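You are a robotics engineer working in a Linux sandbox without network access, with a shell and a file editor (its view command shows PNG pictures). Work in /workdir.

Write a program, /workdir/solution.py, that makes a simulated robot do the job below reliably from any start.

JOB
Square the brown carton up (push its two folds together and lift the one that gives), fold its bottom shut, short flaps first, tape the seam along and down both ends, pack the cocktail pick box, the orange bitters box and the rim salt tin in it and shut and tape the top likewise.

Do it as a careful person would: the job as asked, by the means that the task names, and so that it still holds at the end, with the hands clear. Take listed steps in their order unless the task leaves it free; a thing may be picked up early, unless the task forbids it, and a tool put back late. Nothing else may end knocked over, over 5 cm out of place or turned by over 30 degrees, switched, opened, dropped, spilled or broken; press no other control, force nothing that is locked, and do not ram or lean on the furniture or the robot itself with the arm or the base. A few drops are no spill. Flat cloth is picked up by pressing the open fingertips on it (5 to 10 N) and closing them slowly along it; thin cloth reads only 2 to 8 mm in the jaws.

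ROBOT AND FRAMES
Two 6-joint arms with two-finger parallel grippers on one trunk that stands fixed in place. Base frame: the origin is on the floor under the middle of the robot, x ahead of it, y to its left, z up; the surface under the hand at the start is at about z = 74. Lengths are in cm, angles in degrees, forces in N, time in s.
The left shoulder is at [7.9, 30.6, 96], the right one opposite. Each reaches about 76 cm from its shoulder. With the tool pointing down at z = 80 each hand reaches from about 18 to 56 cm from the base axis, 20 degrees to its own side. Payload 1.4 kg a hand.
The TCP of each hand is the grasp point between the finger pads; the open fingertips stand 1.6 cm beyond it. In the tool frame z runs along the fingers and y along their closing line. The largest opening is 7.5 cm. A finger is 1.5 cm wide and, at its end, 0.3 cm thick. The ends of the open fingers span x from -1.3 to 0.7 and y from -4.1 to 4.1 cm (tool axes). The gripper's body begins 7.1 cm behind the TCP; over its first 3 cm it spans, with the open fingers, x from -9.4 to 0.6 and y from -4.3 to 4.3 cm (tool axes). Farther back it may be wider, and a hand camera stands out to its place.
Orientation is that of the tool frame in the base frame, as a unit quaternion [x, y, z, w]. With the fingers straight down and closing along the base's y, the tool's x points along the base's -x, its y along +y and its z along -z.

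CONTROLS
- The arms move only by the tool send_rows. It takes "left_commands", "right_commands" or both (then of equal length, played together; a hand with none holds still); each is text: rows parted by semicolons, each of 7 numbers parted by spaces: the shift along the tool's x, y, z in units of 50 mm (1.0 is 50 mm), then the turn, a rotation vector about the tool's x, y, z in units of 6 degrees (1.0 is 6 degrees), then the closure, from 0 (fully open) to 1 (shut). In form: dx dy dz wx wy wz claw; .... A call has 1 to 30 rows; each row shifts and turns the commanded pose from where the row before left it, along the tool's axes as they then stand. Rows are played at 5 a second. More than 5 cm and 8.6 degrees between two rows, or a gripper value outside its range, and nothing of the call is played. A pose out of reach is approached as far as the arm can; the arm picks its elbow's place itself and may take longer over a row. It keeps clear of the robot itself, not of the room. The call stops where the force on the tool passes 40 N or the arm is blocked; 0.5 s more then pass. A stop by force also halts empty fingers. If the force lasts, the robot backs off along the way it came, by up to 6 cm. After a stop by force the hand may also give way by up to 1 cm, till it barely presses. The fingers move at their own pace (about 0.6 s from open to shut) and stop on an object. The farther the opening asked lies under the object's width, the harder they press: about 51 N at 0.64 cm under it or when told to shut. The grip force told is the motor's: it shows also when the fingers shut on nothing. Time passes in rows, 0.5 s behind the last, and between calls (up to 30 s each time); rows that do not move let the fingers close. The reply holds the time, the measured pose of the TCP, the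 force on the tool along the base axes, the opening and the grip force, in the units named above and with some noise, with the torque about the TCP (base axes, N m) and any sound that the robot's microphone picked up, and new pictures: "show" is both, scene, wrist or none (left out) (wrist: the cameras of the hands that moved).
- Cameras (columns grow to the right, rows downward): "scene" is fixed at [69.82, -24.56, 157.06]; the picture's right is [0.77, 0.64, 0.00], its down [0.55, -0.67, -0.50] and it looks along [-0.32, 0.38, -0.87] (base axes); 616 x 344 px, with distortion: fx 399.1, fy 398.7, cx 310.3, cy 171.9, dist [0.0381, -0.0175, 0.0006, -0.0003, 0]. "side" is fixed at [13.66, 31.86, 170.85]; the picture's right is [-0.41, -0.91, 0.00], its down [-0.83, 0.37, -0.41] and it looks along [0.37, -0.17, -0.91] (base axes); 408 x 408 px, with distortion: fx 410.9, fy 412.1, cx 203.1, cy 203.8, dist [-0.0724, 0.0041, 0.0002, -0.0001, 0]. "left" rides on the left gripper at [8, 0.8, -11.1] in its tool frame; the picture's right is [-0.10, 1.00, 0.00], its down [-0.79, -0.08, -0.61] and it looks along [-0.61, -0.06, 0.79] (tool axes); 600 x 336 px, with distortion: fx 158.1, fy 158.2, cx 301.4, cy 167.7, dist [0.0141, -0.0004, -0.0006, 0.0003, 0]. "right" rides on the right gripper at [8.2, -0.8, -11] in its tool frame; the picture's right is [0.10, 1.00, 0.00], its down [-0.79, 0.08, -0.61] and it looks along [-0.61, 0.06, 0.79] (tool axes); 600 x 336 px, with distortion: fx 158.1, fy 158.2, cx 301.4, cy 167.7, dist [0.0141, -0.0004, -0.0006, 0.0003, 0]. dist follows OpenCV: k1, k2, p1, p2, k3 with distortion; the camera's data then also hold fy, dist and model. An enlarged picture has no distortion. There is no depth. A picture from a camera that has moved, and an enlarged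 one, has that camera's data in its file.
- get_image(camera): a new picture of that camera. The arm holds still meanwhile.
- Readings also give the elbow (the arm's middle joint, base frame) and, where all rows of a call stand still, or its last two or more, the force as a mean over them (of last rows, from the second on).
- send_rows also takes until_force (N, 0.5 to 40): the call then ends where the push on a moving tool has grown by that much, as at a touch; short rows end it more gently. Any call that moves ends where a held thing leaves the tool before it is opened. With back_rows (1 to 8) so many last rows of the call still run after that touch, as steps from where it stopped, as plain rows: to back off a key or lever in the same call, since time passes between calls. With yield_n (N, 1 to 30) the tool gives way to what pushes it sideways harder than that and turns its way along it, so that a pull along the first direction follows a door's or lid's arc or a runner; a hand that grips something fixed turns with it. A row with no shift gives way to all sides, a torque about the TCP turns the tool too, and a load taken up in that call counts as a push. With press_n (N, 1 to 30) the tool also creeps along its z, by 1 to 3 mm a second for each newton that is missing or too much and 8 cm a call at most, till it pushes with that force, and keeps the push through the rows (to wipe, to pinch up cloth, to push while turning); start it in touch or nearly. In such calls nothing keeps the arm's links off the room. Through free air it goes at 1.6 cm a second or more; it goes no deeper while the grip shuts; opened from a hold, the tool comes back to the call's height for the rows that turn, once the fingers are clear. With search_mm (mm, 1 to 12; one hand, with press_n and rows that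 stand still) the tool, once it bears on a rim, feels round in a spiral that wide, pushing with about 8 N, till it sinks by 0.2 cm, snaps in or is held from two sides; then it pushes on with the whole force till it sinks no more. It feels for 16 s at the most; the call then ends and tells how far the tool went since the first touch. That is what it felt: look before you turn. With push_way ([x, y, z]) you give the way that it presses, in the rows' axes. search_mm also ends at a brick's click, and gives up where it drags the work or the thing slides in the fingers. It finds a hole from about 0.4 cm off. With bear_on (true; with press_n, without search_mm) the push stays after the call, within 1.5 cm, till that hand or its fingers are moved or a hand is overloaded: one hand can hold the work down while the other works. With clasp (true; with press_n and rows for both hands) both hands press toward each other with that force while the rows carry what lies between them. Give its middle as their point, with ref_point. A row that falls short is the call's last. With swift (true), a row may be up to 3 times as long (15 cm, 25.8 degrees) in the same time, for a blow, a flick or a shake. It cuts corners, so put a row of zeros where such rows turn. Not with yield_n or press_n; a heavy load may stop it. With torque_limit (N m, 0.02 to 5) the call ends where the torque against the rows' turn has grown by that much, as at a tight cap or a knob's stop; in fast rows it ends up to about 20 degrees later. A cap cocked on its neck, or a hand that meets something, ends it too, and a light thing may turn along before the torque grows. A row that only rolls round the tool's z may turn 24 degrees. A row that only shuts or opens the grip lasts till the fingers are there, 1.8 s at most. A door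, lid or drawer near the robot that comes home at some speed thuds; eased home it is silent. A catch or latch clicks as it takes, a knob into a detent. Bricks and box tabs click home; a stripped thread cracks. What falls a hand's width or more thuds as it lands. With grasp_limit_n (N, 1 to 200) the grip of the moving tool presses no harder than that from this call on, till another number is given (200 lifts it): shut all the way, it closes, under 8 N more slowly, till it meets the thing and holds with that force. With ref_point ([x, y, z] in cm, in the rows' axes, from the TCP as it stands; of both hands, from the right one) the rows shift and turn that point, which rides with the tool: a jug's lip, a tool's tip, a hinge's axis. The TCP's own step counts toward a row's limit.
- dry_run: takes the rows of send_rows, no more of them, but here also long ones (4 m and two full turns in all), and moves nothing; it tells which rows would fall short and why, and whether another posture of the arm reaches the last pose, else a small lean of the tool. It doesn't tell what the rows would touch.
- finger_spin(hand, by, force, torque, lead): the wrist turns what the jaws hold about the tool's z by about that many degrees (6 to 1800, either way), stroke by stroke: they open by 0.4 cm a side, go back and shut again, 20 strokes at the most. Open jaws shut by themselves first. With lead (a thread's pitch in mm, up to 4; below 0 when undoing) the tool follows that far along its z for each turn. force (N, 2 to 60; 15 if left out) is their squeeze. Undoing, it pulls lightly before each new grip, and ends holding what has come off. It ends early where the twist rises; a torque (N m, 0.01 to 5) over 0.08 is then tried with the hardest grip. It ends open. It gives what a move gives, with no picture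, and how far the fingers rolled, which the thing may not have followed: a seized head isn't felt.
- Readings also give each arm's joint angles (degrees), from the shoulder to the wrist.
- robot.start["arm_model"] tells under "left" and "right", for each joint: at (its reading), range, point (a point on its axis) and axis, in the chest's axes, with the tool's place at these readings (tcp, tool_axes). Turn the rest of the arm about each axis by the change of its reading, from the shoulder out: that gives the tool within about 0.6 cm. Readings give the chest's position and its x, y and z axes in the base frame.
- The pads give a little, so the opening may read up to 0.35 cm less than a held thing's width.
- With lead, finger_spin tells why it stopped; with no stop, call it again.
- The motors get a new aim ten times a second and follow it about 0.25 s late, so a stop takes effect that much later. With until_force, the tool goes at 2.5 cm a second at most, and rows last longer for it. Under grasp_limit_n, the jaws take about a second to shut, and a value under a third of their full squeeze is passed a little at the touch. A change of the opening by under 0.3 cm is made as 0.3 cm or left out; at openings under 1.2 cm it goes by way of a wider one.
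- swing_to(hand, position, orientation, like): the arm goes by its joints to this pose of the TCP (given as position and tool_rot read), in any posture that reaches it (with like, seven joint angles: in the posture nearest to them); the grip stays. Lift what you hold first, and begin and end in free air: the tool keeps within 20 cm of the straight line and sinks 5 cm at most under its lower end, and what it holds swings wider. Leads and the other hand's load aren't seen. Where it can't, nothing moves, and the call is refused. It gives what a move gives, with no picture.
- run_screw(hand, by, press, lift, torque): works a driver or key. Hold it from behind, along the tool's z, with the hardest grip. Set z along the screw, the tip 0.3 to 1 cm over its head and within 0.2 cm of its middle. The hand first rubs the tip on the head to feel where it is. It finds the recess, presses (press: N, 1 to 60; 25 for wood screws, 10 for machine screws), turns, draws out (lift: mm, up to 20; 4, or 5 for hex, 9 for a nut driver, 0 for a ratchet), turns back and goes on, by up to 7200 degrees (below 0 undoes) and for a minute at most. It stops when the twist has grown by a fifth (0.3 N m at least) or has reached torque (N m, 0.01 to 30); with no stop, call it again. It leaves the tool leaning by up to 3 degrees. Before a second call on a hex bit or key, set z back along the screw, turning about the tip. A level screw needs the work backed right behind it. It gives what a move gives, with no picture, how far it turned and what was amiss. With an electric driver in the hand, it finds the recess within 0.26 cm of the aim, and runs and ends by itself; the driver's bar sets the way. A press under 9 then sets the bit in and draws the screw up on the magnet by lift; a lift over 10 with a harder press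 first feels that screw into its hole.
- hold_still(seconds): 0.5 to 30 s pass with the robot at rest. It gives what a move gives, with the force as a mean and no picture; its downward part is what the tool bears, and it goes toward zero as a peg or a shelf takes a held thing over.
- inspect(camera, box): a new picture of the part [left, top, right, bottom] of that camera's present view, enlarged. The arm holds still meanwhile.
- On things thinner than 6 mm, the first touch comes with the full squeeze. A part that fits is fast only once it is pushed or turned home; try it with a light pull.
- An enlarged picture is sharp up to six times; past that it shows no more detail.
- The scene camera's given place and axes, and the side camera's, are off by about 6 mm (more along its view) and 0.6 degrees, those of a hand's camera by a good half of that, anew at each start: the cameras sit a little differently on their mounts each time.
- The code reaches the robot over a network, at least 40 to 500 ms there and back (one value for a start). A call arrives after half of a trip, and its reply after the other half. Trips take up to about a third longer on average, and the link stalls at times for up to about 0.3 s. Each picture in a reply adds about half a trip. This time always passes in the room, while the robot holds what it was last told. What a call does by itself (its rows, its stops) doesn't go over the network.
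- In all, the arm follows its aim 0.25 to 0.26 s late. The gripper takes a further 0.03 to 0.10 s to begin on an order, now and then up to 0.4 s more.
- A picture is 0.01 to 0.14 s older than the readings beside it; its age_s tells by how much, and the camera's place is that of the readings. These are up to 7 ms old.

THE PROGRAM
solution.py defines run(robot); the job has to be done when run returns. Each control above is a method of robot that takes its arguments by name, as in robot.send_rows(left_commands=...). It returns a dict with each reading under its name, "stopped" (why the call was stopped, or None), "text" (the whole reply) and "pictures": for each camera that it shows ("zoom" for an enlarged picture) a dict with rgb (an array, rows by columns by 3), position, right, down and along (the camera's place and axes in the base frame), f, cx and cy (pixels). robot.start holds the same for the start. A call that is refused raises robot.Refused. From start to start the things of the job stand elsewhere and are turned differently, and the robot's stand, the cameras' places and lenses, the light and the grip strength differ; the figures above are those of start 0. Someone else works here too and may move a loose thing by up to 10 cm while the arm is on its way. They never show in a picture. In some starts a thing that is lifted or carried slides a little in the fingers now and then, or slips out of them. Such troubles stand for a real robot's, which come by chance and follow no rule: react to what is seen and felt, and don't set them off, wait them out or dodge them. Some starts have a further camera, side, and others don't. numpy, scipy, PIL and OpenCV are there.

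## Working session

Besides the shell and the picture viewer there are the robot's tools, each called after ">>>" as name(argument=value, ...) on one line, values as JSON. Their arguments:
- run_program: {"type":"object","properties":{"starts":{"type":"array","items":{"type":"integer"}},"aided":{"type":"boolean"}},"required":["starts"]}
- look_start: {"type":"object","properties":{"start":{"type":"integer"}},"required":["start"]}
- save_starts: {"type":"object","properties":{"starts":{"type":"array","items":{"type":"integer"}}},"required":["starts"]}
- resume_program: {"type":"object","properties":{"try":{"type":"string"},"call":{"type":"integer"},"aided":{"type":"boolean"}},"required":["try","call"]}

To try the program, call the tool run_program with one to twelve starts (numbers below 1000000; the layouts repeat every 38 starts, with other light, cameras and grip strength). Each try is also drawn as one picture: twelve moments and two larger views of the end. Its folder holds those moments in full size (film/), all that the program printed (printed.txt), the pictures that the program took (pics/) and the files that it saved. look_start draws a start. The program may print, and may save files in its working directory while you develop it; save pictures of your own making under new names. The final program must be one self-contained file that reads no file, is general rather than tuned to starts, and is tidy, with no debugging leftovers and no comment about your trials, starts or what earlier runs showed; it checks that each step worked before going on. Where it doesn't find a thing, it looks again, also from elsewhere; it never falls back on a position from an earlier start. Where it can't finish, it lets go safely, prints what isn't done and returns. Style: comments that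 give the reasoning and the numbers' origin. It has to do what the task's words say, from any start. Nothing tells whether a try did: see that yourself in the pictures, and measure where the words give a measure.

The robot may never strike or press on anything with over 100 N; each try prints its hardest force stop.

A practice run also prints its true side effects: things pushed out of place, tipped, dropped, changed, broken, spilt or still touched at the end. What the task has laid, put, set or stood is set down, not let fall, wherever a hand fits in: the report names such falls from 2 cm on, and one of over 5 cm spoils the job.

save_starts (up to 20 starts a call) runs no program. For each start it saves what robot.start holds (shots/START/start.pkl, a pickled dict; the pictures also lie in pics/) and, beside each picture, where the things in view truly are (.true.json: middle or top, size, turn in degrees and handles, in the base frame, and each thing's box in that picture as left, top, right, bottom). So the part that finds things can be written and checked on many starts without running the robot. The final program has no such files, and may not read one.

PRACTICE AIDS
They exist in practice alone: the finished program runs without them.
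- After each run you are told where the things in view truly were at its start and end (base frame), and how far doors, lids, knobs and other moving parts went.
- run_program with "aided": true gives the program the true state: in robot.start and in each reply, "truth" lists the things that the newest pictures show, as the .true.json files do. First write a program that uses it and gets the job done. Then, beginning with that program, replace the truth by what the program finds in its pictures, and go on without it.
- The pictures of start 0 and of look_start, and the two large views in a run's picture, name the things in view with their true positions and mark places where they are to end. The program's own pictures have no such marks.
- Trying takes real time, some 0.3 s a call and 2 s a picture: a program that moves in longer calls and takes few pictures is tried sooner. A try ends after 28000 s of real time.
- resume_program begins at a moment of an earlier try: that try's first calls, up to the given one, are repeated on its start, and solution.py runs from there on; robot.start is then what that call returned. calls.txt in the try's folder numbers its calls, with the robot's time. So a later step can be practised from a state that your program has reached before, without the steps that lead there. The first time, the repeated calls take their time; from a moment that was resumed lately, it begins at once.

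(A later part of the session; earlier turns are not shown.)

```bash
cd /workdir; cat src/k_fold.py src/l_handle.py
```

```text
# ---------------------------------------------------------------- folding
# These strokes are laid out at a flap's hinge, with x pointing into the carton and z up.

# The shut fingers are a pyramid. These are its edges, from the tip.
RIDGES = np.array([(x, y, -3.9) for x in (0, -4.4) for y in (-1.4, 1.4)])
CREASE = (35, 22, 35, 22)  # N cm that hold a flap shut
OVERLAP = 2.2  # how far from a flap's edge it is touched
LEVEL, CREASED, DUCKED = 93, 156, 112  # how far a long flap is folded, a short one, and one that is held down under a long one
LETTING_GO = 3  # the number of steps in which a fold ends


def hinge_frame(flap, opening=90):
    return wall_frame(flap, opening) @ shift(0, 0, HINGE[flap])


def folded(folds, flap, fold):
    return [fold if i == flap else other for i, other in enumerate(folds)]


def springs_to(depth):
    """Where a flap comes to rest after it has been held at that angle for some seconds."""
    return .6 * depth


def any_way(tilts):
    """Turns of the tool, with its axis so far from straight down."""
    toward, tilt, roll = choices(range(0, 360, 30), tilts, range(0, 360, 30))
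    return rz(toward) @ ry(tilt) @ rz(roll) @ DOWN


def leaning(turn):
    """How far the fingers' foremost ridge leans toward +x."""
    ridges = at(turn, RIDGES)
    return angle(ridges[..., 0], ridges[..., 2]).max(-1)


def folding(flap, depth, opening, upper, lower, places=(-3, 0, 3)):
    """The strokes that fold a flap down to depth degrees: one for the flap, one that backs the opposite wall.

    The finger leans over a long flap's edge, for a level push would tip the carton over the other hand.
    Far past level, the jaws straddle the wall and nip the flap against it.
    """
    start, rest, straddle = min(upper[flap], 0), springs_to(depth), depth > 135
    folds = [start, start, *np.linspace(start, depth, int((depth - start) / 13) + 2), max(rest, 80), rest, rest]
    if straddle:
        lean, last, pitch, flip, y = choices((-25, 0, 25, 45), (-8, 0, 8), range(-48, 49, 12), (90, 270), (-4.5, -2, 0, 2, 4.5))
        upright = rx(pitch) @ rz(flip) @ DOWN
    else:
        upright = any_way((8, 22, 36, 50, 65))
        way, lean, y = choices(range(len(upright)), (-25, 0, 25), places)
        upright, last = upright[way.astype(int)], 0
    hinge, opposite, tools, widths, forces = hinge_frame(flap, opening), hinge_frame(flap - 2, opening), [], [], []
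    for step, fold in enumerate(folds):
        pushing, off = 1 < step < len(folds) - LETTING_GO, 2.2 * (step in (0, 1, len(folds) - 1))
        share = np.interp(fold, (20, 80), (0, 1)) if step < len(folds) - LETTING_GO else 1
        turn = ry(share * last + (1 - share) * lean) @ upright
        # A ridge that leans over the flap meets its edge before the tip meets its face.
        slope = 90 - np.clip(leaning(turn), fold, max(fold, 80))
        x, _, z = at(ry(fold), (-.3, 0, FLAP)) + at(ry(max(fold, 30)), -off * EX)
        widths.append(straddle * np.interp(fold, (100, 130, 165), (6.6, 4.4, 1.3)))
        overlap = np.interp(fold, (100, 155), (OVERLAP, 4))
        x, z = x - overlap * cos(slope), z - overlap * sin(slope)
        inner = np.sign(turn[:, 0, 1]) * widths[-1] / 2
        tools.append(hinge @ tips_at(x, y, z, turn) @ shift(0, -inner, 0))
        forces.append(pushing * CREASE[flap] * min(.2 + (fold - start) / 70, 1) / (FLAP - overlap) * at(ry(fold), EX))
    scenes = [carton_model(opening, folded(upper, flap, fold), lower) for fold in folds]
    over = straddle | (np.abs(leaning(ry(lean) @ upright) - 39) < 16)
    push = Stroke(table_of(tools)[over], scenes, widths, forces @ hinge[:3, :3].T, touching=6, lines=(y - np.median(y))[over],
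                  liking=(-np.abs(y) / 40 - np.abs(last) / 80 - np.abs(lean) / 400)[over])
    turn, offs = any_way((10, 30, 50, 70)), [2.5] + (len(folds) - 2) * [.6] + [2.5]
    way, y = choices(np.flatnonzero(leaning(turn) < 36), np.unique(y))
    turn = turn[way.astype(int)]
    hook = np.tan(np.radians(np.maximum(leaning(turn), 0)))
    back = Stroke(table_of([opposite @ tips_at(-off - 2 * hook, -y, -2, turn) for off in offs]), scenes, touching=6, lines=y,
                  liking=-hook / 3, forces=np.outer(np.maximum(np.array(forces)[:, 0], 0), opposite[:3, 0]))
    return push, back


def ducking(flap, y, back):
    """Back the wall opposite a long flap with one finger, while the other holds down the short flap at y."""
    pitch, lean, yaw, flip = choices(range(20, 71, 7), (-20, -10, 0, 10), (-20, -10, 0, 10, 20), (90, 270))
    turn = ry(lean) @ rz(yaw) @ rx(np.sign(y) * pitch) @ rz(flip) @ DOWN
    stages = np.array([0, 1] + (len(back.scenes) - 4) * [2] + [1, 0])  # straight down at last, or the carton is dragged along
    low = HINGE[1] - HINGE[0] + at(ry(DUCKED), (-.3, 0, 10.7 - abs(y)))[2]
    tools = [hinge_frame(flap - 2) @ tips_at(*tip, turn) @ shift(0, -2 * np.sign(turn[:, 0, 1]), 0)
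             for tip in ((2, -1.7 * y, 3.5), (2.4, -y, 2), (3.2, -y, low))]
    return Stroke(table_of(tools)[:, stages], back.scenes, 4., back.forces - np.outer(stages == 2, 6 * EZ),
                  touching=7, slack=.3, liking=-np.abs(lean) / 60 - np.abs(yaw) / 100)


def pinning(flap, scenes):
    """Press a long flap shut, and with it the short ones. The carton is then held by its friction on the table."""
    turn = any_way((8, 22, 36, 50))
    turn = turn[leaning(turn) < 36]
    folds = np.array([28, 65] + (len(scenes) - 4) * [90] + [65, 28])
    return Stroke(table_of([hinge_frame(flap) @ tips_at(*at(ry(fold), (-.3, 0, 4)), turn) for fold in folds]), scenes,
                  forces=np.outer(np.interp(folds, (55, 90), (0, 13)), -EZ), touching=4)


def either_way(bench, strokes, frame):
    """The merit of the best plans for two strokes, whichever hand takes which, and those plans."""
    return max([both_plans(bench, strokes[::way], frame) for way in (1, -1)], key=liked)


def fold_planner(bench, flap, depth):
    """Over the tall goods, short flap 3 cannot be creased far enough to stay down by itself."""
    if flap % 2 or not bench.packed:
        push, back = folding(flap, depth, **bench.folds)
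    elif is_down(bench, flap - 2, LEVEL):
        push, back = folding(flap, depth, **bench.folds, places=[0])
        back = pinning(flap - 2, back.scenes)
    else:
        y = 7.2 * (1 - flap)
        push, back = folding(flap, depth, 90, folded(bench.folds["upper"], 3, DUCKED), SHUT, [.9 * y])
        back = ducking(flap, y, back)
    return lambda frame: either_way(bench, (push, back), frame)


def is_down(bench, flap, depth):
    return bench.folds["upper"][flap] > min(springs_to(depth) - 14, 50)  # lower down, its angle hardly shows


def fold_down(bench, flap, depth):
    """Fold a flap, and tell whether it has stayed down."""
    plans = begin(bench, position(bench, lambda bench: fold_planner(bench, flap, depth)), "fold it")
    with bench.attempt(plans):
        bench.play(plans, STEPS[:-LETTING_GO])
        bench.rig.robot.hold_still(seconds=7)  # the crease sets with time
        note(ctruth())
        bench.play(plans, STEPS[-LETTING_GO:])
    upper = bench.folds["upper"]
    kept = upper if flap % 2 else np.maximum(upper, (0, 88, 0, 88))  # a long flap keeps the short ones down
    set_carton(bench, upper=folded(kept, flap, springs_to(depth)))
    look(bench, [flap], 6, [dict(upper=folded(upper, flap, fold)) for fold in (3, 25)])
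    return is_down(bench, flap, depth)


def fold_pair(bench, depths):
    """Fold two opposite flaps to their depths, the handier one first."""
    tight = 2 * (bench.folds["opening"] < 90)  # the long flap toward which short flap 1 is skewed
    flaps = sorted(depths, key=lambda flap: (flap == tight) / 2 - fold_planner(bench, flap, depths[flap])(bench.poses[CARTON])[0])
    return all(fold_down(bench, flap, depths[flap]) for flap in flaps)


def fold_shut(bench):
    """The long flaps jam on short ones that stand up at all, so these are creased as far as the goods allow."""
    for _ in range(5):
        standing = {flap: LEVEL for flap in (0, 2) if not is_down(bench, flap, LEVEL)}
        if len(standing) < 2 or fold_pair(bench, {1: 150, 3: 116} if bench.packed else {1: CREASED, 3: CREASED}):
            if fold_pair(bench, standing):
                return
    raise Trouble("a flap does not stay folded")


def turn_over(bench):
    if bench.folds["lower"] == OPEN:
        set_carton(bench, bench.poses[CARTON] @ ry(180), opening=180 - bench.folds["opening"], upper=OPEN, lower=SHUT)
    stand_up(bench)


# ---------------------------------------------------------------- taking up and setting down

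GUN_WEIGHT, GUN_MIDDLE = 3.6, vec(2.5, -.5, 0)
LIFT = 5.


def locate(bench, name, hand=None):
    """Find a loose thing anew; if it does not show from here, look for it with that hand's camera."""
    views = pictures(bench)
    for _ in range(3):
        t, model, others = bench.poses[name], bench.models[name], bench.solids(name)
        x, share, count = fit(lambda x: moved(slid(t, x), model), (2, 2, 10), views, others)
        results = [(share * (count > 15), slid(t, x))]
        if first(results[0]) < .5:
            results += [find(model, views, vec(*place(t)[:2], TABLE + base + RESTS[name]), 16, TURNS[name], others)[::-1]
                        for base in (BOARD, 0)]
        share, t = max(results, key=first)
        note('locate', name, share, len(results), terr(name, t))
        if share > .35:
            bench.poses[name] = t
            return
        views += tour(bench, hand or min(HANDS, key=lambda hand: norm(MOUNT[hand] - place(t))), place(bench.poses[name]), 3)
    raise Trouble(f"the {name} is lost from sight")


def grasping(name, tools, liking=0., grasps=None):
    """Come down on a thing with open jaws. Played backward, it is letting go."""
    above = shift(0, 0, LIFT) @ tools
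    return Stroke(table_of([above, shift(0, 0, LIFT / 2) @ tools, tools]), 3 * [MODELS[name]], min(WIDTHS[name] + 2.6, WIDE),
                  touching=10, liking=liking, grasps=np.arange(len(tools)) if grasps is None else grasps)


@functools.cache
def grasp_tools(name):
    """The ways to hold a thing, as the tool's poses in its frame, and how they are liked."""
    along, heights = {TAPE_GUN: ((-6.5, -8, -10), [-1.6]), PICKS: (np.arange(-3, 3.1, .75), [-.3]),
                      BITTERS: (range(-3, 4), (-.4, .7)), SALT: ([-.2], (-.4, .6))}[name]
    x, z, yaw, pitch = choices(along, heights, (0, 180)[:1 + (name == TAPE_GUN)], (-50, -40, -30, -20, -10, *range(0, 33, 4)))
    return (tips_at(x, HANDLE_Y * (name == TAPE_GUN), z, rz(yaw) @ ry(pitch) @ DOWN),
            -np.abs(pitch) / 300 - np.abs(x) / 40 - (z - z.min()) / 12)


@functools.cache
def any_grasp(name):
    tools, liking = grasp_tools(name)
    grasps, alike = choices(range(len(tools)), range(0, 360, {TAPE_GUN: 360, SALT: 20}.get(name, 180)))
    grasps = grasps.astype(int)
    return grasping(name, rz(alike) @ tools[grasps], liking[grasps], grasps)


def matching(takes, leaves):
    """The merit of the best plans for taking and for leaving a thing that hold it alike, and those plans."""
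    best = {plan.grasp: plan for plan in leaves[::-1]}
    pairs = [(plan, best[plan.grasp]) for plan in takes if plan.grasp in best]
    return max([(min(a.merit, b.merit), (a, b)) for a, b in pairs], key=liked, default=(-1, ()))


def reach_for(bench, name, planner):
    """Bring a hand over the thing, and see that it has stayed put meanwhile. Returns the planner's plans."""
    for _ in range(4):
        t = bench.poses[name]
        merit, plans = planner(t)
        if not plans:
            raise Trouble(f"the hands cannot get at the {name}")
        note('take', name, merit, plans[0].hand)
        bench.ready(plans[0])
        locate(bench, name, plans[0].hand)
        change = bench.poses[name] @ inv(t)
        if norm(at(change @ t, BALLS[name][:, :3]) - at(t, BALLS[name][:, :3])).max() < 1.2:
            plans[0].frames = change @ plans[0].frames
            bench.ready(plans[0])
            return plans
    raise Trouble(f"the {name} does not stay put")


def take(bench, name, plan):
    rig, hand, t = bench.rig, plan.hand, bench.poses[name]
    bench.play([plan])
    bench.grip({hand: 0}, grasp_limit_n=200 if name == TAPE_GUN else 15)  # the goods' boxes are thin
    held = inv(plan.frames[-1] @ plan.tools[-1]) @ t
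    bench.held[hand] = name, held, plan
    if not holds(bench, hand):
        del bench.held[hand]
        bench.grip({hand: WIDE})
        bench.play([plan], STEPS[::-1])
        raise Trouble(f"the fingers have missed the {name}")
    bench.homes.setdefault(name, bench.poses.pop(name))
    bench.cargo[hand] = cargo_of(name, held)
    if name == TAPE_GUN:
        rig.borne[hand] = [(at(held, GUN_MIDDLE), GUN_WEIGHT * EZ)]
    rig.move({hand: bench.postures(plan)[::-1]}, 5)


def cargo_of(name, held):
    return np.column_stack([at(held, BALLS[name][:, :3]), BALLS[name][:, 3]])


def holds(bench, hand):
    return abs(bench.rig.opening(hand) - WIDTHS[bench.held[hand][0]] + .1) < .5


def let_go(bench, hand, width):
    del bench.held[hand]
    bench.cargo[hand], bench.rig.borne[hand] = NOTHING, []
    bench.rig.move({hand: [bench.rig.aim[hand]]}, 4)
    bench.grip({hand: width})


def set_down(bench, plan):
    hand, name = plan.hand, bench.held[plan.hand][0]
    bench.clear_way(plan)
    bench.go(hand, bench.postures(plan)[0], 15)
    bench.rig.move({hand: bench.postures(plan)}, 4)
    let_go(bench, hand, plan.stroke.widths[-1])
    bench.poses[name] = plan.frames[-1]
    bench.play([plan], STEPS[::-1], 8)


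def empty_hands(bench):
    """Put what is still held back where it was taken from, and find what has fallen."""
    for hand, (name, held, plan) in list(bench.held.items()):
        if holds(bench, hand):
            set_down(bench, plan)
        else:
            t = bench.rig.tool(hand) @ held
            let_go(bench, hand, WIDE)
            bench.poses[name] = shift(t[0, 3], t[1, 3], TABLE + RESTS[name]) @ rz(heading(t))
            bench.draw_back()
            locate(bench, name)


def fetching(bench, name, hand, start):
    """The planner for taking the thing from the start to some goal."""
    def plans(t):
        return bench.plans(hand, any_grasp(name), t, [name], 200)

    takes = plans(start)
    return lambda goal: matching(takes, takes and plans(goal))


def transfer(bench, name, goal):
    plans = reach_for(bench, name, lambda t: max([fetching(bench, name, hand, t)(goal) for hand in HANDS], key=liked))
    take(bench, name, plans[0])
    set_down(bench, plans[1])
    locate(bench, name)


def resting_places(bench, name):
    """Poses in which the thing lies free, wholly on a board or wholly on the table; the nearest first."""
    t, balls = bench.poses[name], BALLS[name]
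    x, y, turn, base = choices(range(-30, 31, 2), range(-30, 31, 2), range(-180, 180, 15) if name != SALT else [0], (0, BOARD))
    poses = shift(t[0, 3] + x, t[1, 3] + y, TABLE + base + RESTS[name]) @ rz(heading(t) + turn)
    order = np.argsort(np.hypot(x, y) + np.abs(turn) / 15)
    poses, base = poses[order], base[order]
    points, foot = at(poses, balls[:, :3]), balls[:, 3] > RESTS[name] - .1
    off_boards = gaps(points[:, foot] * (1, 1, 0) + TABLE * EZ, bench.solids(*set(bench.poses) - {GUN_BOARD, GIFT_BOARD}))
    steady = np.where(base > 0, off_boards.max(1) < .1, (off_boards - balls[foot, 3]).min(1) > 1.5)
    steady &= gaps(points[:, foot], bench.off_table).min(1) > 4
    room = gaps(points, bench.solids(name, GUN_BOARD, GIFT_BOARD) + bench.walls + TRUNK) - balls[:, 3]
    return poses[steady & (room.min(1) > 3)]


def within_reach(bench, name, judge):
    """If the judge does not like where the thing lies, lay it where it does."""
    t = bench.poses[name]
    if (merit := judge(t)) < .3:
        fetchers = [fetching(bench, name, hand, t) for hand in HANDS]
        goal, better = best_of(resting_places(bench, name)[:3000],
                               [judge, lambda goal: max(fetch(goal)[0] for fetch in fetchers)], .7)
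        note('fetch', name, merit, better, goal is not None and (place(goal) - place(t), heading(goal) - heading(t)))
        if goal is not None and better > merit + .1:
            transfer(bench, name, goal)
```

```bash
cd /workdir; cat src/m_tape.py src/n_pack.py; cat dev/hook.py dev/s1.py dev/full.py dev/B dev/t34.py dev/t21.py
```

```text
# ---------------------------------------------------------------- taping
# The seam's frame lies on the shut flaps, with x the way that the gun travels.

SEAM = shift(0, 0, HINGE[0] + THICK / 2) @ rz(90)
END, LEG = 10.5 + THICK, 5.5  # the end walls' outer faces, and how far the tape goes down them
# Only with the hand's camera toward its nose can the wrist hang the gun nose down.
GUN_GRASP = shift(-6.5, HANDLE_Y, 0) @ rz(180) @ DOWN
PRESSING = 4  # the number of steps in which the long flaps are pressed shut
CUTTING = 3  # the number of steps in which the tape is cut


def gun_stroke(steps, scene, held, liking):
    """Each step is the roller's (x, z), how far the nose points forward, and the roller's (x, z) force."""
    tools = [SEAM @ shift(x, 0, z) @ ry(-lean) @ aligned_to(-EZ, EY) @ pose(-ROLLER) @ inv(held) for x, z, lean, *_ in steps]
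    return Stroke(table_of(tools), len(steps) * [scene], forces=[SEAM[:3, :3] @ (ahead, 0, up) for *_, ahead, up in steps],
                  touch=at(held, ROLLER), cargo=cargo_of(TAPE_GUN, held), liking=liking)


def taping(bench):
    """The strokes of the hand that holds the carton and of the gun: at the near end, along the top, at the far end.

    The tape sticks only under a few newtons, more than the carton's friction on the table takes.
    So the other hand presses on the flaps ahead of the gun at first, and beside it at last.
    """
    held = bench.held[RIGHT][1] if RIGHT in bench.held else inv(GUN_GRASP)
    upper, lower, r = bench.folds["upper"], bench.folds["lower"], ROLLER_RADIUS
    shut = carton_model(90, SHUT, lower)
    near, far = vec(8, 16, 25), vec(-56, -64, -72)  # so that the gun's frame and its blade clear the end walls
    # At an edge, the roller is let round it before the push changes direction, or it would catch there.
    steps = PRESSING * [(-END - r - 3, -LEG, near, 0, 0)] + [
        (-END - r - .5, -LEG, near, 0, 0), (-END - r, -LEG, near, 4, 0), (-END - r, -2.5, near, 4, 0), (-END - r, -.5, near, 4, 0),
        (-END - r, r, near, 4, 0), (-END + 1.3, r + .2, near, 0, 0), (-END + 1.7, r, near, 0, -7), (-5.5, r, near, 0, -8)]
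    y, yaw, pitch, flip = choices((0, 2, 4), (-30, -15, 0, 15, 30), range(-60, 61, 15), (90, 270))
    holding = [(7.2, 7, 0), (7.2, 3.2, 2), (6, 1.7, 10)] + (len(steps) - 3) * [(5, .3, 16)]
    ahead = Stroke(table_of([tips_at(0, y, SEAM[2, 3] + z, rz(yaw) @ rx(pitch) @ rz(flip) @ DOWN) for _, z, _ in holding]),
                   [carton_model(90, np.maximum(upper, fold), lower) for fold in (0, 54, 70)] + (len(steps) - 3) * [shut],
                   [width for width, *_ in holding], [-force * EZ for *_, force in holding], touching=4, liking=-np.abs(yaw) / 150 - y / 15)
    near_end = ahead, gun_stroke(steps, shut, held, -np.abs(near - 16) / 100)

    steps = [(-5, r, 12, 0, -8), (-1, r, -10, 0, -9), (3.5, r, -35, 0, -8), (8, r, far, 0, -6)]
    top = gun_stroke(steps, shut, held, -np.abs(far + 64) / 100)

    steps = 2 * [(8, r, far, 0, -6)] + [
        (END - .6, r, far, 0, -6), (END + r + .2, -1.3, far, 0, 0), (END + r, -1.6, far, -4, 0), (END + r, -2.5, far, -4, 0),
        (END + r, -LEG, far, -4, 0), (END + r, -LEG, -45, -4, 0), (END + r + .9, -LEG, -26, -3, 0), (END + r + 3.5, -LEG, -26, 0, 0)]
    turn = any_way((8, 22, 38, 52, 66))
    way, x, y = choices(range(len(turn)), (-5.2, 0, 5.2), (-6, -2, 2, 6))
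    heights = [3] + (len(steps) - 1) * [.3]
    beside = Stroke(table_of([tips_at(x, y, SEAM[2, 3] + z, turn[way.astype(int)]) for z in heights]), len(steps) * [shut],
                    forces=[-17 * (z < 1) * EZ for z in heights], liking=-np.abs(x) / 40 - np.abs(y - 1) / 30)
    return near_end, top, (beside, gun_stroke(steps, shut, held, -np.abs(far + 64) / 100))


def gun_taking(bench, t):
    return best_plan(bench, grasping(TAPE_GUN, GUN_GRASP[None]), t, [RIGHT], things=[TAPE_GUN])


def seam_planner(bench):
    """The planner for taping from whichever end is handier. Its plans are those for the near end."""
    near_end, top, far_end = taping(bench)

    def plan(frame):
        merit = 1
        for stroke in (far_end[1], near_end[1], top):
            if (merit := min(merit, best_plan(bench, stroke, frame, [RIGHT])[0])) < 0:
                return -1, ()
        near, plans = both_plans(bench, near_end, frame)
        merit = min(merit, near, both_plans(bench, far_end, frame, 300)[0] if plans else -1)
        return (merit, plans) if merit > 0 else (-1, ())
    return lambda frame: max(plan(frame), plan(frame @ rz(180)), key=first)


def rolled(bench, plans, part):
    """Play these steps, and tell whether the tape was heard running off the roll without parting."""
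    bench.rig.heard = ""
    bench.play(plans, part, speed=4)
    return "rip" in bench.rig.heard and "snap" not in bench.rig.heard


def lay_strip(bench):
    """One pass of the gun. Tells whether the tape has run from the foot of the near leg to that of the far one."""
    plans = begin(bench, seam_planner(bench), "tape it")
    (_, top, far_end), frame = taping(bench), plans[0].frames[0]
    bench.play(plans, STEPS[:PRESSING], speed=4)
    bench.play(plans, STEPS[PRESSING:PRESSING + 2], speed=3)  # the tape may part and start anew while the roller settles
    ran = [rolled(bench, plans, STEPS[PRESSING + 2:PRESSING + 4]), rolled(bench, plans, STEPS[PRESSING + 4:])]
    if not all(ran) or bench.lag(plans[1]) > 3:
        note(ran, bench.lag(plans[1]))
        bench.play(plans[1:], STEPS[::-1])
        bench.play(plans[:1], STEPS[:1])
        return False
    set_carton(bench, upper=SHUT)
    bench.play(plans[:1], STEPS[:1])
    plans, last = best_plan(bench, top, frame, [RIGHT])[1], both_plans(bench, far_end, frame, 3000)[1]
    if not plans or not last:
        return False
    bench.stand_by(LEFT, plans[0])
    ran.append(rolled(bench, plans, STEPS[:]))
    bench.grip({LEFT: 0})
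    bench.play(last[1:], STEPS[:1])
    bench.go(LEFT, bench.postures(last[0])[0])
    bench.play(last, STEPS[:2], speed=4)
    ran += [rolled(bench, last, STEPS[2:-CUTTING - 1]), rolled(bench, last, STEPS[-CUTTING - 1:-CUTTING])]
    note(ran, ctruth())
    with bench.attempt(last):
        bench.play(last, STEPS[-CUTTING:])
        bench.play(last[:1], STEPS[:1])
        bench.stand_by(LEFT, last[1])
    return all(ran)


def shows_tape(bench, views):
    """Tell whether both halves of the seam are of a clearly stronger colour than the flaps beside it."""
    x, y = np.meshgrid(np.linspace(-9, 9, 10), (-1.2, 1.2, -5, 5))
    points = at(bench.poses[CARTON] @ SEAM, np.stack([x, y, 0 * x], -1))
    strength = np.ma.array([norm(view.read(view.chroma, view.project(points))) for view in views],
                           mask=[~view.shows(points) for view in views])
    ratios = strength[:, :2] / np.ma.median(strength[:, 2:], (1, 2), keepdims=True)
    note('tape ratio', [np.ma.median(half) for half in np.split(ratios, 2, 2)])
    return all(np.ma.median(half) > 1.2 for half in np.split(ratios, 2, 2))


def tape_seam(bench):
    for _ in range(3):
        within_reach(bench, TAPE_GUN, lambda t: gun_taking(bench, t)[0])
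        position(bench, seam_planner)
        rest, = reach_for(bench, TAPE_GUN, lambda t: gun_taking(bench, t))
        take(bench, TAPE_GUN, rest)
        laid = lay_strip(bench)
        set_down(bench, rest)
        if shows_tape(bench, look(bench, alternatives=[dict(upper=(54, 90, 54, 90))])) and laid:
            set_carton(bench, upper=SHUT)
            return
    raise Trouble("the tape does not stick")


def put_gun_back(bench):
    home, t = bench.homes[TAPE_GUN], bench.poses[TAPE_GUN]
    if norm(place(t) - place(home)) > 2 or abs(wrap(heading(t) - heading(home))) > 12:
        transfer(bench, TAPE_GUN, home)


# ---------------------------------------------------------------- packing
# The whole hand goes into the carton. It fits only lengthwise, and leaning toward the middle line.
# The two tall goods keep out of the sweep of the short flap at -y, so that this can be creased deep.

FLOOR = -HINGE[1] + THICK / 2
RIM = HINGE[0] + FLAP
BERTHS = {PICKS: (-3.2, -3.5), BITTERS: (2.1, 2), SALT: (-3.4, 6.1)}  # or mirrored across the middle line


def berth(name, side):
    x, y = BERTHS[name]
    return shift(side * x, y, FLOOR + RESTS[name]) @ rz(90)


def packing(bench, name, side):
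    """Lower the thing on the middle line, then swing it out to its berth.

    Above the rim the hand may be tilted, since the arm cannot hold it upright so high. The thing
    is let go a little above the floor, which keeps the hand's camera off the rim.
    """
    tools, goal = grasp_tools(name)[0], berth(name, side)
    ways, yaws = ([180], (11, 17, 23)) if name == SALT else ((0, 180), [0])
    grasps, way, yaw, lean, drop, entry = choices(np.flatnonzero(tools[:, 0, 2] < 0), ways, yaws, vec(-6, 0, 6) + {PICKS: 21, BITTERS: 8, SALT: 11}[name], (1, 1.5), range(0, 360, 60))
    grasps, steps, outward = grasps.astype(int), [], np.sign(goal[0, 3])
    for lift in np.linspace(RIM - FLOOR + 2.5, 0, 12):
        out, high = np.interp(lift, (2.5, 9), (1, 0)), np.interp(lift, (11, 19), (0, 1))
        steps.append(shift(goal[0, 3] * out, goal[1, 3] * (1 - high / 2), goal[2, 3] + lift + drop)
                     @ rz(entry) @ rx(18 * high) @ rz(-entry) @ ry(-outward * out * lean)
                     @ rz(90 + way - outward * out * yaw) @ tools[grasps])
    scene = bench.models[CARTON] + [part for other in GOODS[:GOODS.index(name)] for part in moved(berth(other, side), MODELS[other])]
    return Stroke(table_of(steps), len(steps) * [scene], WIDTHS[name] + .8, touching=0, liking=-drop / 4, grasps=grasps, slack=.3)


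def packing_planner(bench):
    """The planner for the goods that are still out. In place of plans, it tells how the berths are best laid out."""
    layouts = [(0, bench.side)] if bench.packed else list(itertools.product((0, 180), (1, -1)))
    names = [name for name in GOODS if name not in bench.packed]
    strokes = {side: [packing(bench, name, side) for name in names] for _, side in layouts[:2]}
    # A hand that is far from the goods needs them passed over.
    weights = {hand: .7 if norm(place(bench.poses[GIFT_BOARD]) - MOUNT[hand]) > 66 else 1 for hand in HANDS}

    def plan(frame):
        def judge(index, layout):
            hand, (turn, side) = layout
            return weights[hand] * best_plan(bench, strokes[side][index], frame @ rz(turn), [hand])[0]

        layout, merit = best_of(itertools.product(HANDS, layouts), [functools.partial(judge, i) for i in range(len(names))])
        return (merit, layout[1]) if layout else (-1, layouts[0])
    return plan


def put_in(bench, name):
    turn, bench.side = position(bench, packing_planner)(bench.poses[CARTON])[1]
    turn_frame(bench, turn)
    stroke = packing(bench, name, bench.side)
    packs = {hand: bench.plans(hand, stroke, bench.poses[CARTON], most=999) for hand in HANDS}

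    def planner(t):
        return max([matching(bench.plans(hand, any_grasp(name), t, [name], 999), packs[hand]) for hand in HANDS], key=liked)

    within_reach(bench, name, lambda t: planner(t)[0])
    taking, plan = reach_for(bench, name, planner)
    take(bench, name, taking)
    bench.clear_way(plan)
    bench.go(plan.hand, bench.postures(plan)[0], 15)
    look(bench)
    plan.frames = np.broadcast_to(bench.poses[CARTON], plan.tools.shape)
    bench.rig.move({plan.hand: bench.postures(plan)}, 6)
    note(ctruth())
    let_go(bench, plan.hand, plan.stroke.widths[-1])
    note(ctruth())
    bench.play([plan], STEPS[::-1], 7)
    bench.poses[name] = bench.poses[CARTON] @ berth(name, bench.side)
    if not lies_inside(bench, name):
        raise Trouble(f"the {name} is not in the carton")


def lies_inside(bench, name):
    views = look(bench)
    t = bench.poses.pop(name)
    x, share, count = fit(lambda x: moved(slid(t, x), MODELS[name]), (2, 2, 10), views, bench.solids())
    note('packed', name, x, share, count, terr(name, slid(t, x)))
    bench.packed[name] = inv(bench.poses[CARTON]) @ slid(t, x)
    return True


# ================= dev hook
import pickle, base64, traceback, time as _time, sys as _sys, io as _io
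np.set_printoptions(precision=1, suppress=True, linewidth=220)
_LOG = []
class Spy:
    def __init__(s, robot, n=0):
        s.r, s.n, s.start, s.Refused, s.truth, s.now, s.calls = robot, n, robot.start, robot.Refused, {}, {}, []
        s.take(robot.start)
    def take(s, r):
        s.now = {t['name']: t for t in r.get('truth', [])}; s.truth.update(s.now)
    def __getattr__(s, k):
        f = getattr(s.r, k)
        def g(**kw):
            s.n += 1
            r = f(**kw); s.take(r)
            s.calls.append((s.n, k, {a: b for a, b in r.items() if a not in ('pictures', 'text')}))
            if r.get('heard'): note('   heard', r['heard'])
            return r
        return g
def note(*a):
    _LOG.append('%d ' % SPY.n + ' '.join('%.2f' % x if isinstance(x, float) else str(x) for x in a))
def ctruth():
    T = SPY.now
    a = lambda k: '%d' % round(T['brown carton ' + k]['now']) if 'brown carton ' + k in T else '-'
    c = T.get('brown carton', {})
    return ' '.join(str(x) for x in ['|C', *c.get('centre', []), 'y', c.get('yaw'), 't', c.get('tilt'), 'W', a('left wall'), 'b', *[a(k + ' bottom flap') for k in ('left', 'right', 'front', 'back')], 't', *[a(k + ' top flap') for k in ('left', 'right', 'front', 'back')]])
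class _P(pickle.Pickler):
    def persistent_id(s, o):
        if isinstance(o, Spy): return 'SPY'
        if isinstance(o, type) and globals().get(o.__name__) is o and o.__module__ == __name__: return o.__name__
class _U(pickle.Unpickler):
    def persistent_load(s, k): return globals()[k]
def dumps(o):
    b = _io.BytesIO(); _P(b).dump(o); return b.getvalue()
def loads(b): return _U(_io.BytesIO(b)).load()
def checkpoint(bench, name):
    note('== checkpoint', name); open(f'cp_{name}_{SPY.n}.pkl', 'wb').write(dumps(bench))
def zoom(bench, cam, P, half):
    v = bench.rig.view(cam); u, w = v.project(np.array(P, float)); r = half * v.focus[0] / norm(P - place(v.eye)); H, W = v.rgb.shape[:2]
    SPY.inspect(camera=cam, box=[int(max(u - r, 0)), int(max(w - r, 0)), int(min(u + r, W)), int(min(w + r, H))])
VIEWS = []
_view = Rig.view
def view_(s, *a, **k):
    v = _view(s, *a, **k); v.raw = np.uint8(v.rgb.clip(0, 255)); v.call = SPY.n; v.truth = dict(SPY.now); w = View.__new__(View); w.__dict__.update(v.__dict__, rgb=None, chroma=None); VIEWS.append(w); return v
Rig.view = view_
def run(robot):
    global SPY
    SPY = Spy(robot, CALL)
    try:
        if STATE:
            bench = loads(base64.b64decode(STATE))
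            for o, k, v in ((bench, 'held', {}), (bench, 'packed', {}), (bench, 'homes', {}), (bench.rig, 'borne', {h: [] for h in HANDS})): o.__dict__.setdefault(k, v)
        else:
            bench = Bench(Rig(SPY))
        main(bench)
    except Exception:
        note('FAIL', ' < '.join('%s:%d' % (f.name, f.lineno) for f in traceback.extract_tb(_sys.exc_info()[2])[:0:-1]), repr(_sys.exc_info()[1]))
    finally:
        for v in VIEWS: v.rgb = cv2.imencode('.png', v.raw)[1]; v.chroma = v.raw = None
        open('views.pkl', 'wb').write(dumps(VIEWS)); open('end.pkl', 'wb').write(dumps(bench))
        open('log.txt', 'w').write('\n'.join(_LOG) + '\n'); pickle.dump((SPY.calls, SPY.truth), open('calls.pkl', 'wb'))
def cerr(frame, opening):
    T = SPY.now; W = np.array([place(frame @ wall_frame(i, opening)) for i in range(4)]); out = []
    for k in ('brown carton', 'brown carton back wall', 'brown carton left wall', 'brown carton right wall'):
        if k in T: d = W - T[k]['centre']; out.append(d[norm(d).argmin()])
    return 'err %s %.1f ' % (np.mean(out, 0), norm(np.array(out)).max()) + ctruth() if out else ''
def trace(bench, plans, a, b, every=1, frame=None, speed=5):
    for i in range(a, b, every):
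        j = min(i + every, b); bench.play(plans, STEPS[i:j], speed)
        R = (bench.poses[CARTON] if frame is None else frame)[:3, :3]
        note(j - 1, *[(at(bench.rig.tool(p.hand), p.stroke.touch) - at(p.frames[j - 1] @ p.tools[j - 1], p.stroke.touch)) @ R for p in plans], ctruth())
def terr(name, t):
    T = SPY.now.get('red tape gun' if name == TAPE_GUN else name) or SPY.now.get(name)
    return 'err %s %.1f' % (place(t) - T['centre'], wrap(2 * (heading(t) - T.get('yaw', 0))) / 2) if T else ''
_position = position
def position(bench, planning):
    open(f'cp_at{SPY.n}_{SPY.n}.pkl', 'wb').write(dumps(bench)); return _position(bench, planning)
def fine(bench, plans, a, n, frame=None):
    """from step a-1 to a in n parts"""
    K = bench.poses[CARTON]
    for s in np.linspace(0, 1, n + 1)[1:]:
        mix = lambda t: t[a - 1] * (1 - s) + t[a] * s
        bench.rig.move({p.hand: [mix(bench.postures(p))] for p in plans}, 5, {p.hand: [(p.stroke.touch, p.frames[a][:3, :3] @ mix(p.stroke.forces))] for p in plans}, {p.hand: mix(p.stroke.widths) for p in plans})
        note(*[at(inv(K) @ bench.rig.tool(p.hand), p.stroke.touch) for p in plans], ctruth())
def where():
    return ' < '.join('%s:%d' % (f.name, f.lineno) for f in traceback.extract_tb(_sys.exc_info()[2])[:0:-1])
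def job(bench, a=0, b=99):
    rig = bench.rig; t0 = _time.time()
    if FROM:
        rig.reply = SPY.start; a = bench.__dict__.get('stage', a)
    for i, (what, step) in list(enumerate(JOB))[a:b]:
        bench.stage = i; open(f'cp_s{i}_{SPY.n}.pkl', 'wb').write(dumps(bench)); note(f'== s{i}', what, '%.0fs' % (_time.time() - t0), 'cpu %.0f' % _time.process_time())
        if mishap := persist(bench, step):
            note('GAVE UP', what, mishap); break
    else: note('DONE %.0fs' % (_time.time() - t0))
    bench.draw_back()
    for c in bench.rig.seats: zoom(bench, c, place(bench.poses[CARTON]), 17)
def main(bench): job(bench,0,2)
def main(bench): job(bench)
#!/usr/bin/env python3
"""B exp.py [run checkpoint]: src + hook + exp -> solution.py"""
import sys,glob,base64
s=''.join(open(f).read() for f in sorted(glob.glob('/workdir/src/*.py')))+open('/workdir/dev/hook.py').read()
state,call=None,0
if len(sys.argv)>2:
    f=sorted(glob.glob(f'/workdir/runs/{sys.argv[2]}*/cp_{sys.argv[3]}_*.pkl'))[-1];state=base64.b64encode(open(f,'rb').read());call=int(f[:-4].split('_')[-1]);print(f)
s+=f'STATE={state!r}\nCALL={call}\nFROM={(sys.argv[3] if state else None)!r}\n'+open('/workdir/dev/'+sys.argv[1]).read()
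compile(s,'s','exec');open('/workdir/solution.py','w').write(s)
from lib import *
import lib
print(ALL,[pointed_turns(h).shape[1] for h in HANDS],forked_turns().shape,[[len(squeeze(h,s,.9).tools) for h in HANDS] for s in (2,8,12,20,35,50,70,90)],[len(raising(h).tools) for h in HANDS])
for n in ALL:
    b=dry(n);m,p=squeezing(b,b.poses[CARTON]);print(n,'%.2f'%m,[len(b.plans(h,squeeze(h,2,.9),b.poses[CARTON])) for h in HANDS],place(b.poses[CARTON])[:2].round(),round(heading(b.poses[CARTON],1)-90),end=' | ')
from lib import *
import lib,re,traceback
N=[int(a) for a in sys.argv[2:]] or ALL[int(sys.argv[1])::2]
lib.where=lambda:''
for n in N:
    b=dry(n);t0=time.time();L=[];lib.note=lambda *a:L.append(' '.join('%.2f'%x if isinstance(x,float) else str(x) for x in a if not isinstance(x,list)))
    lib.rolled=lambda b,p,s:(b.play(p,s),True)[1];lib.shows_tape=lambda *a:True;lib.lies_inside=lambda b,n:(b.packed.update({n:b.poses.pop(n)}),1)
    def sq(b):
        slide_clear(b);s=standing_plans(b);p=begin(b,lambda f:squeezing(b,f),'square');mv=b.rig.move
        def chk(paths,*a):
            B={h:Body(b.rig.arms[h]) for h in HANDS};L_={h:B[h].balls(q) for h,q in paths.items()}
            L.append('over %.0f %.1f %.1f'%(min(b.rig.arms[h].leeway(q).min() for h,q in paths.items()),min(own_gap(B[h],L_[h]).min() for h in HANDS),gap_between(L_[LEFT],RADII,L_[RIGHT],RADII).min()))
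        b.rig.move=chk;change_over(b,p,s);b.rig.move=mv;b.play(s);set_carton(b,s[0].frames[0],opening=90)
    try:
        for i,(what,f) in list(enumerate(JOB))[1:int(os.environ.get('Q',99))]:
            (sq if i==1 else f)(b);L.append('<%d %.0fs>'%(i,time.time()-t0))
    except Trouble as e: L.append(repr(e).upper())
    s='|'.join(x for x in L if x)
    if not os.environ.get('V'): s='|'.join(x for x in L if x[:1] in('<','T') or x[:3] in('pos','fet','sli'))
    s=re.sub(r'(\d\.\d\d)\d+',r'\1',s)
    print(n,re.sub(r'array|np.float64|[\[\](),]| it\b|tape |ition|\.(?= )',"",s).replace('1.00','1').replace('0.','.').replace('  ',' '),'%.0fs'%(time.time()-t0),flush=True)
```

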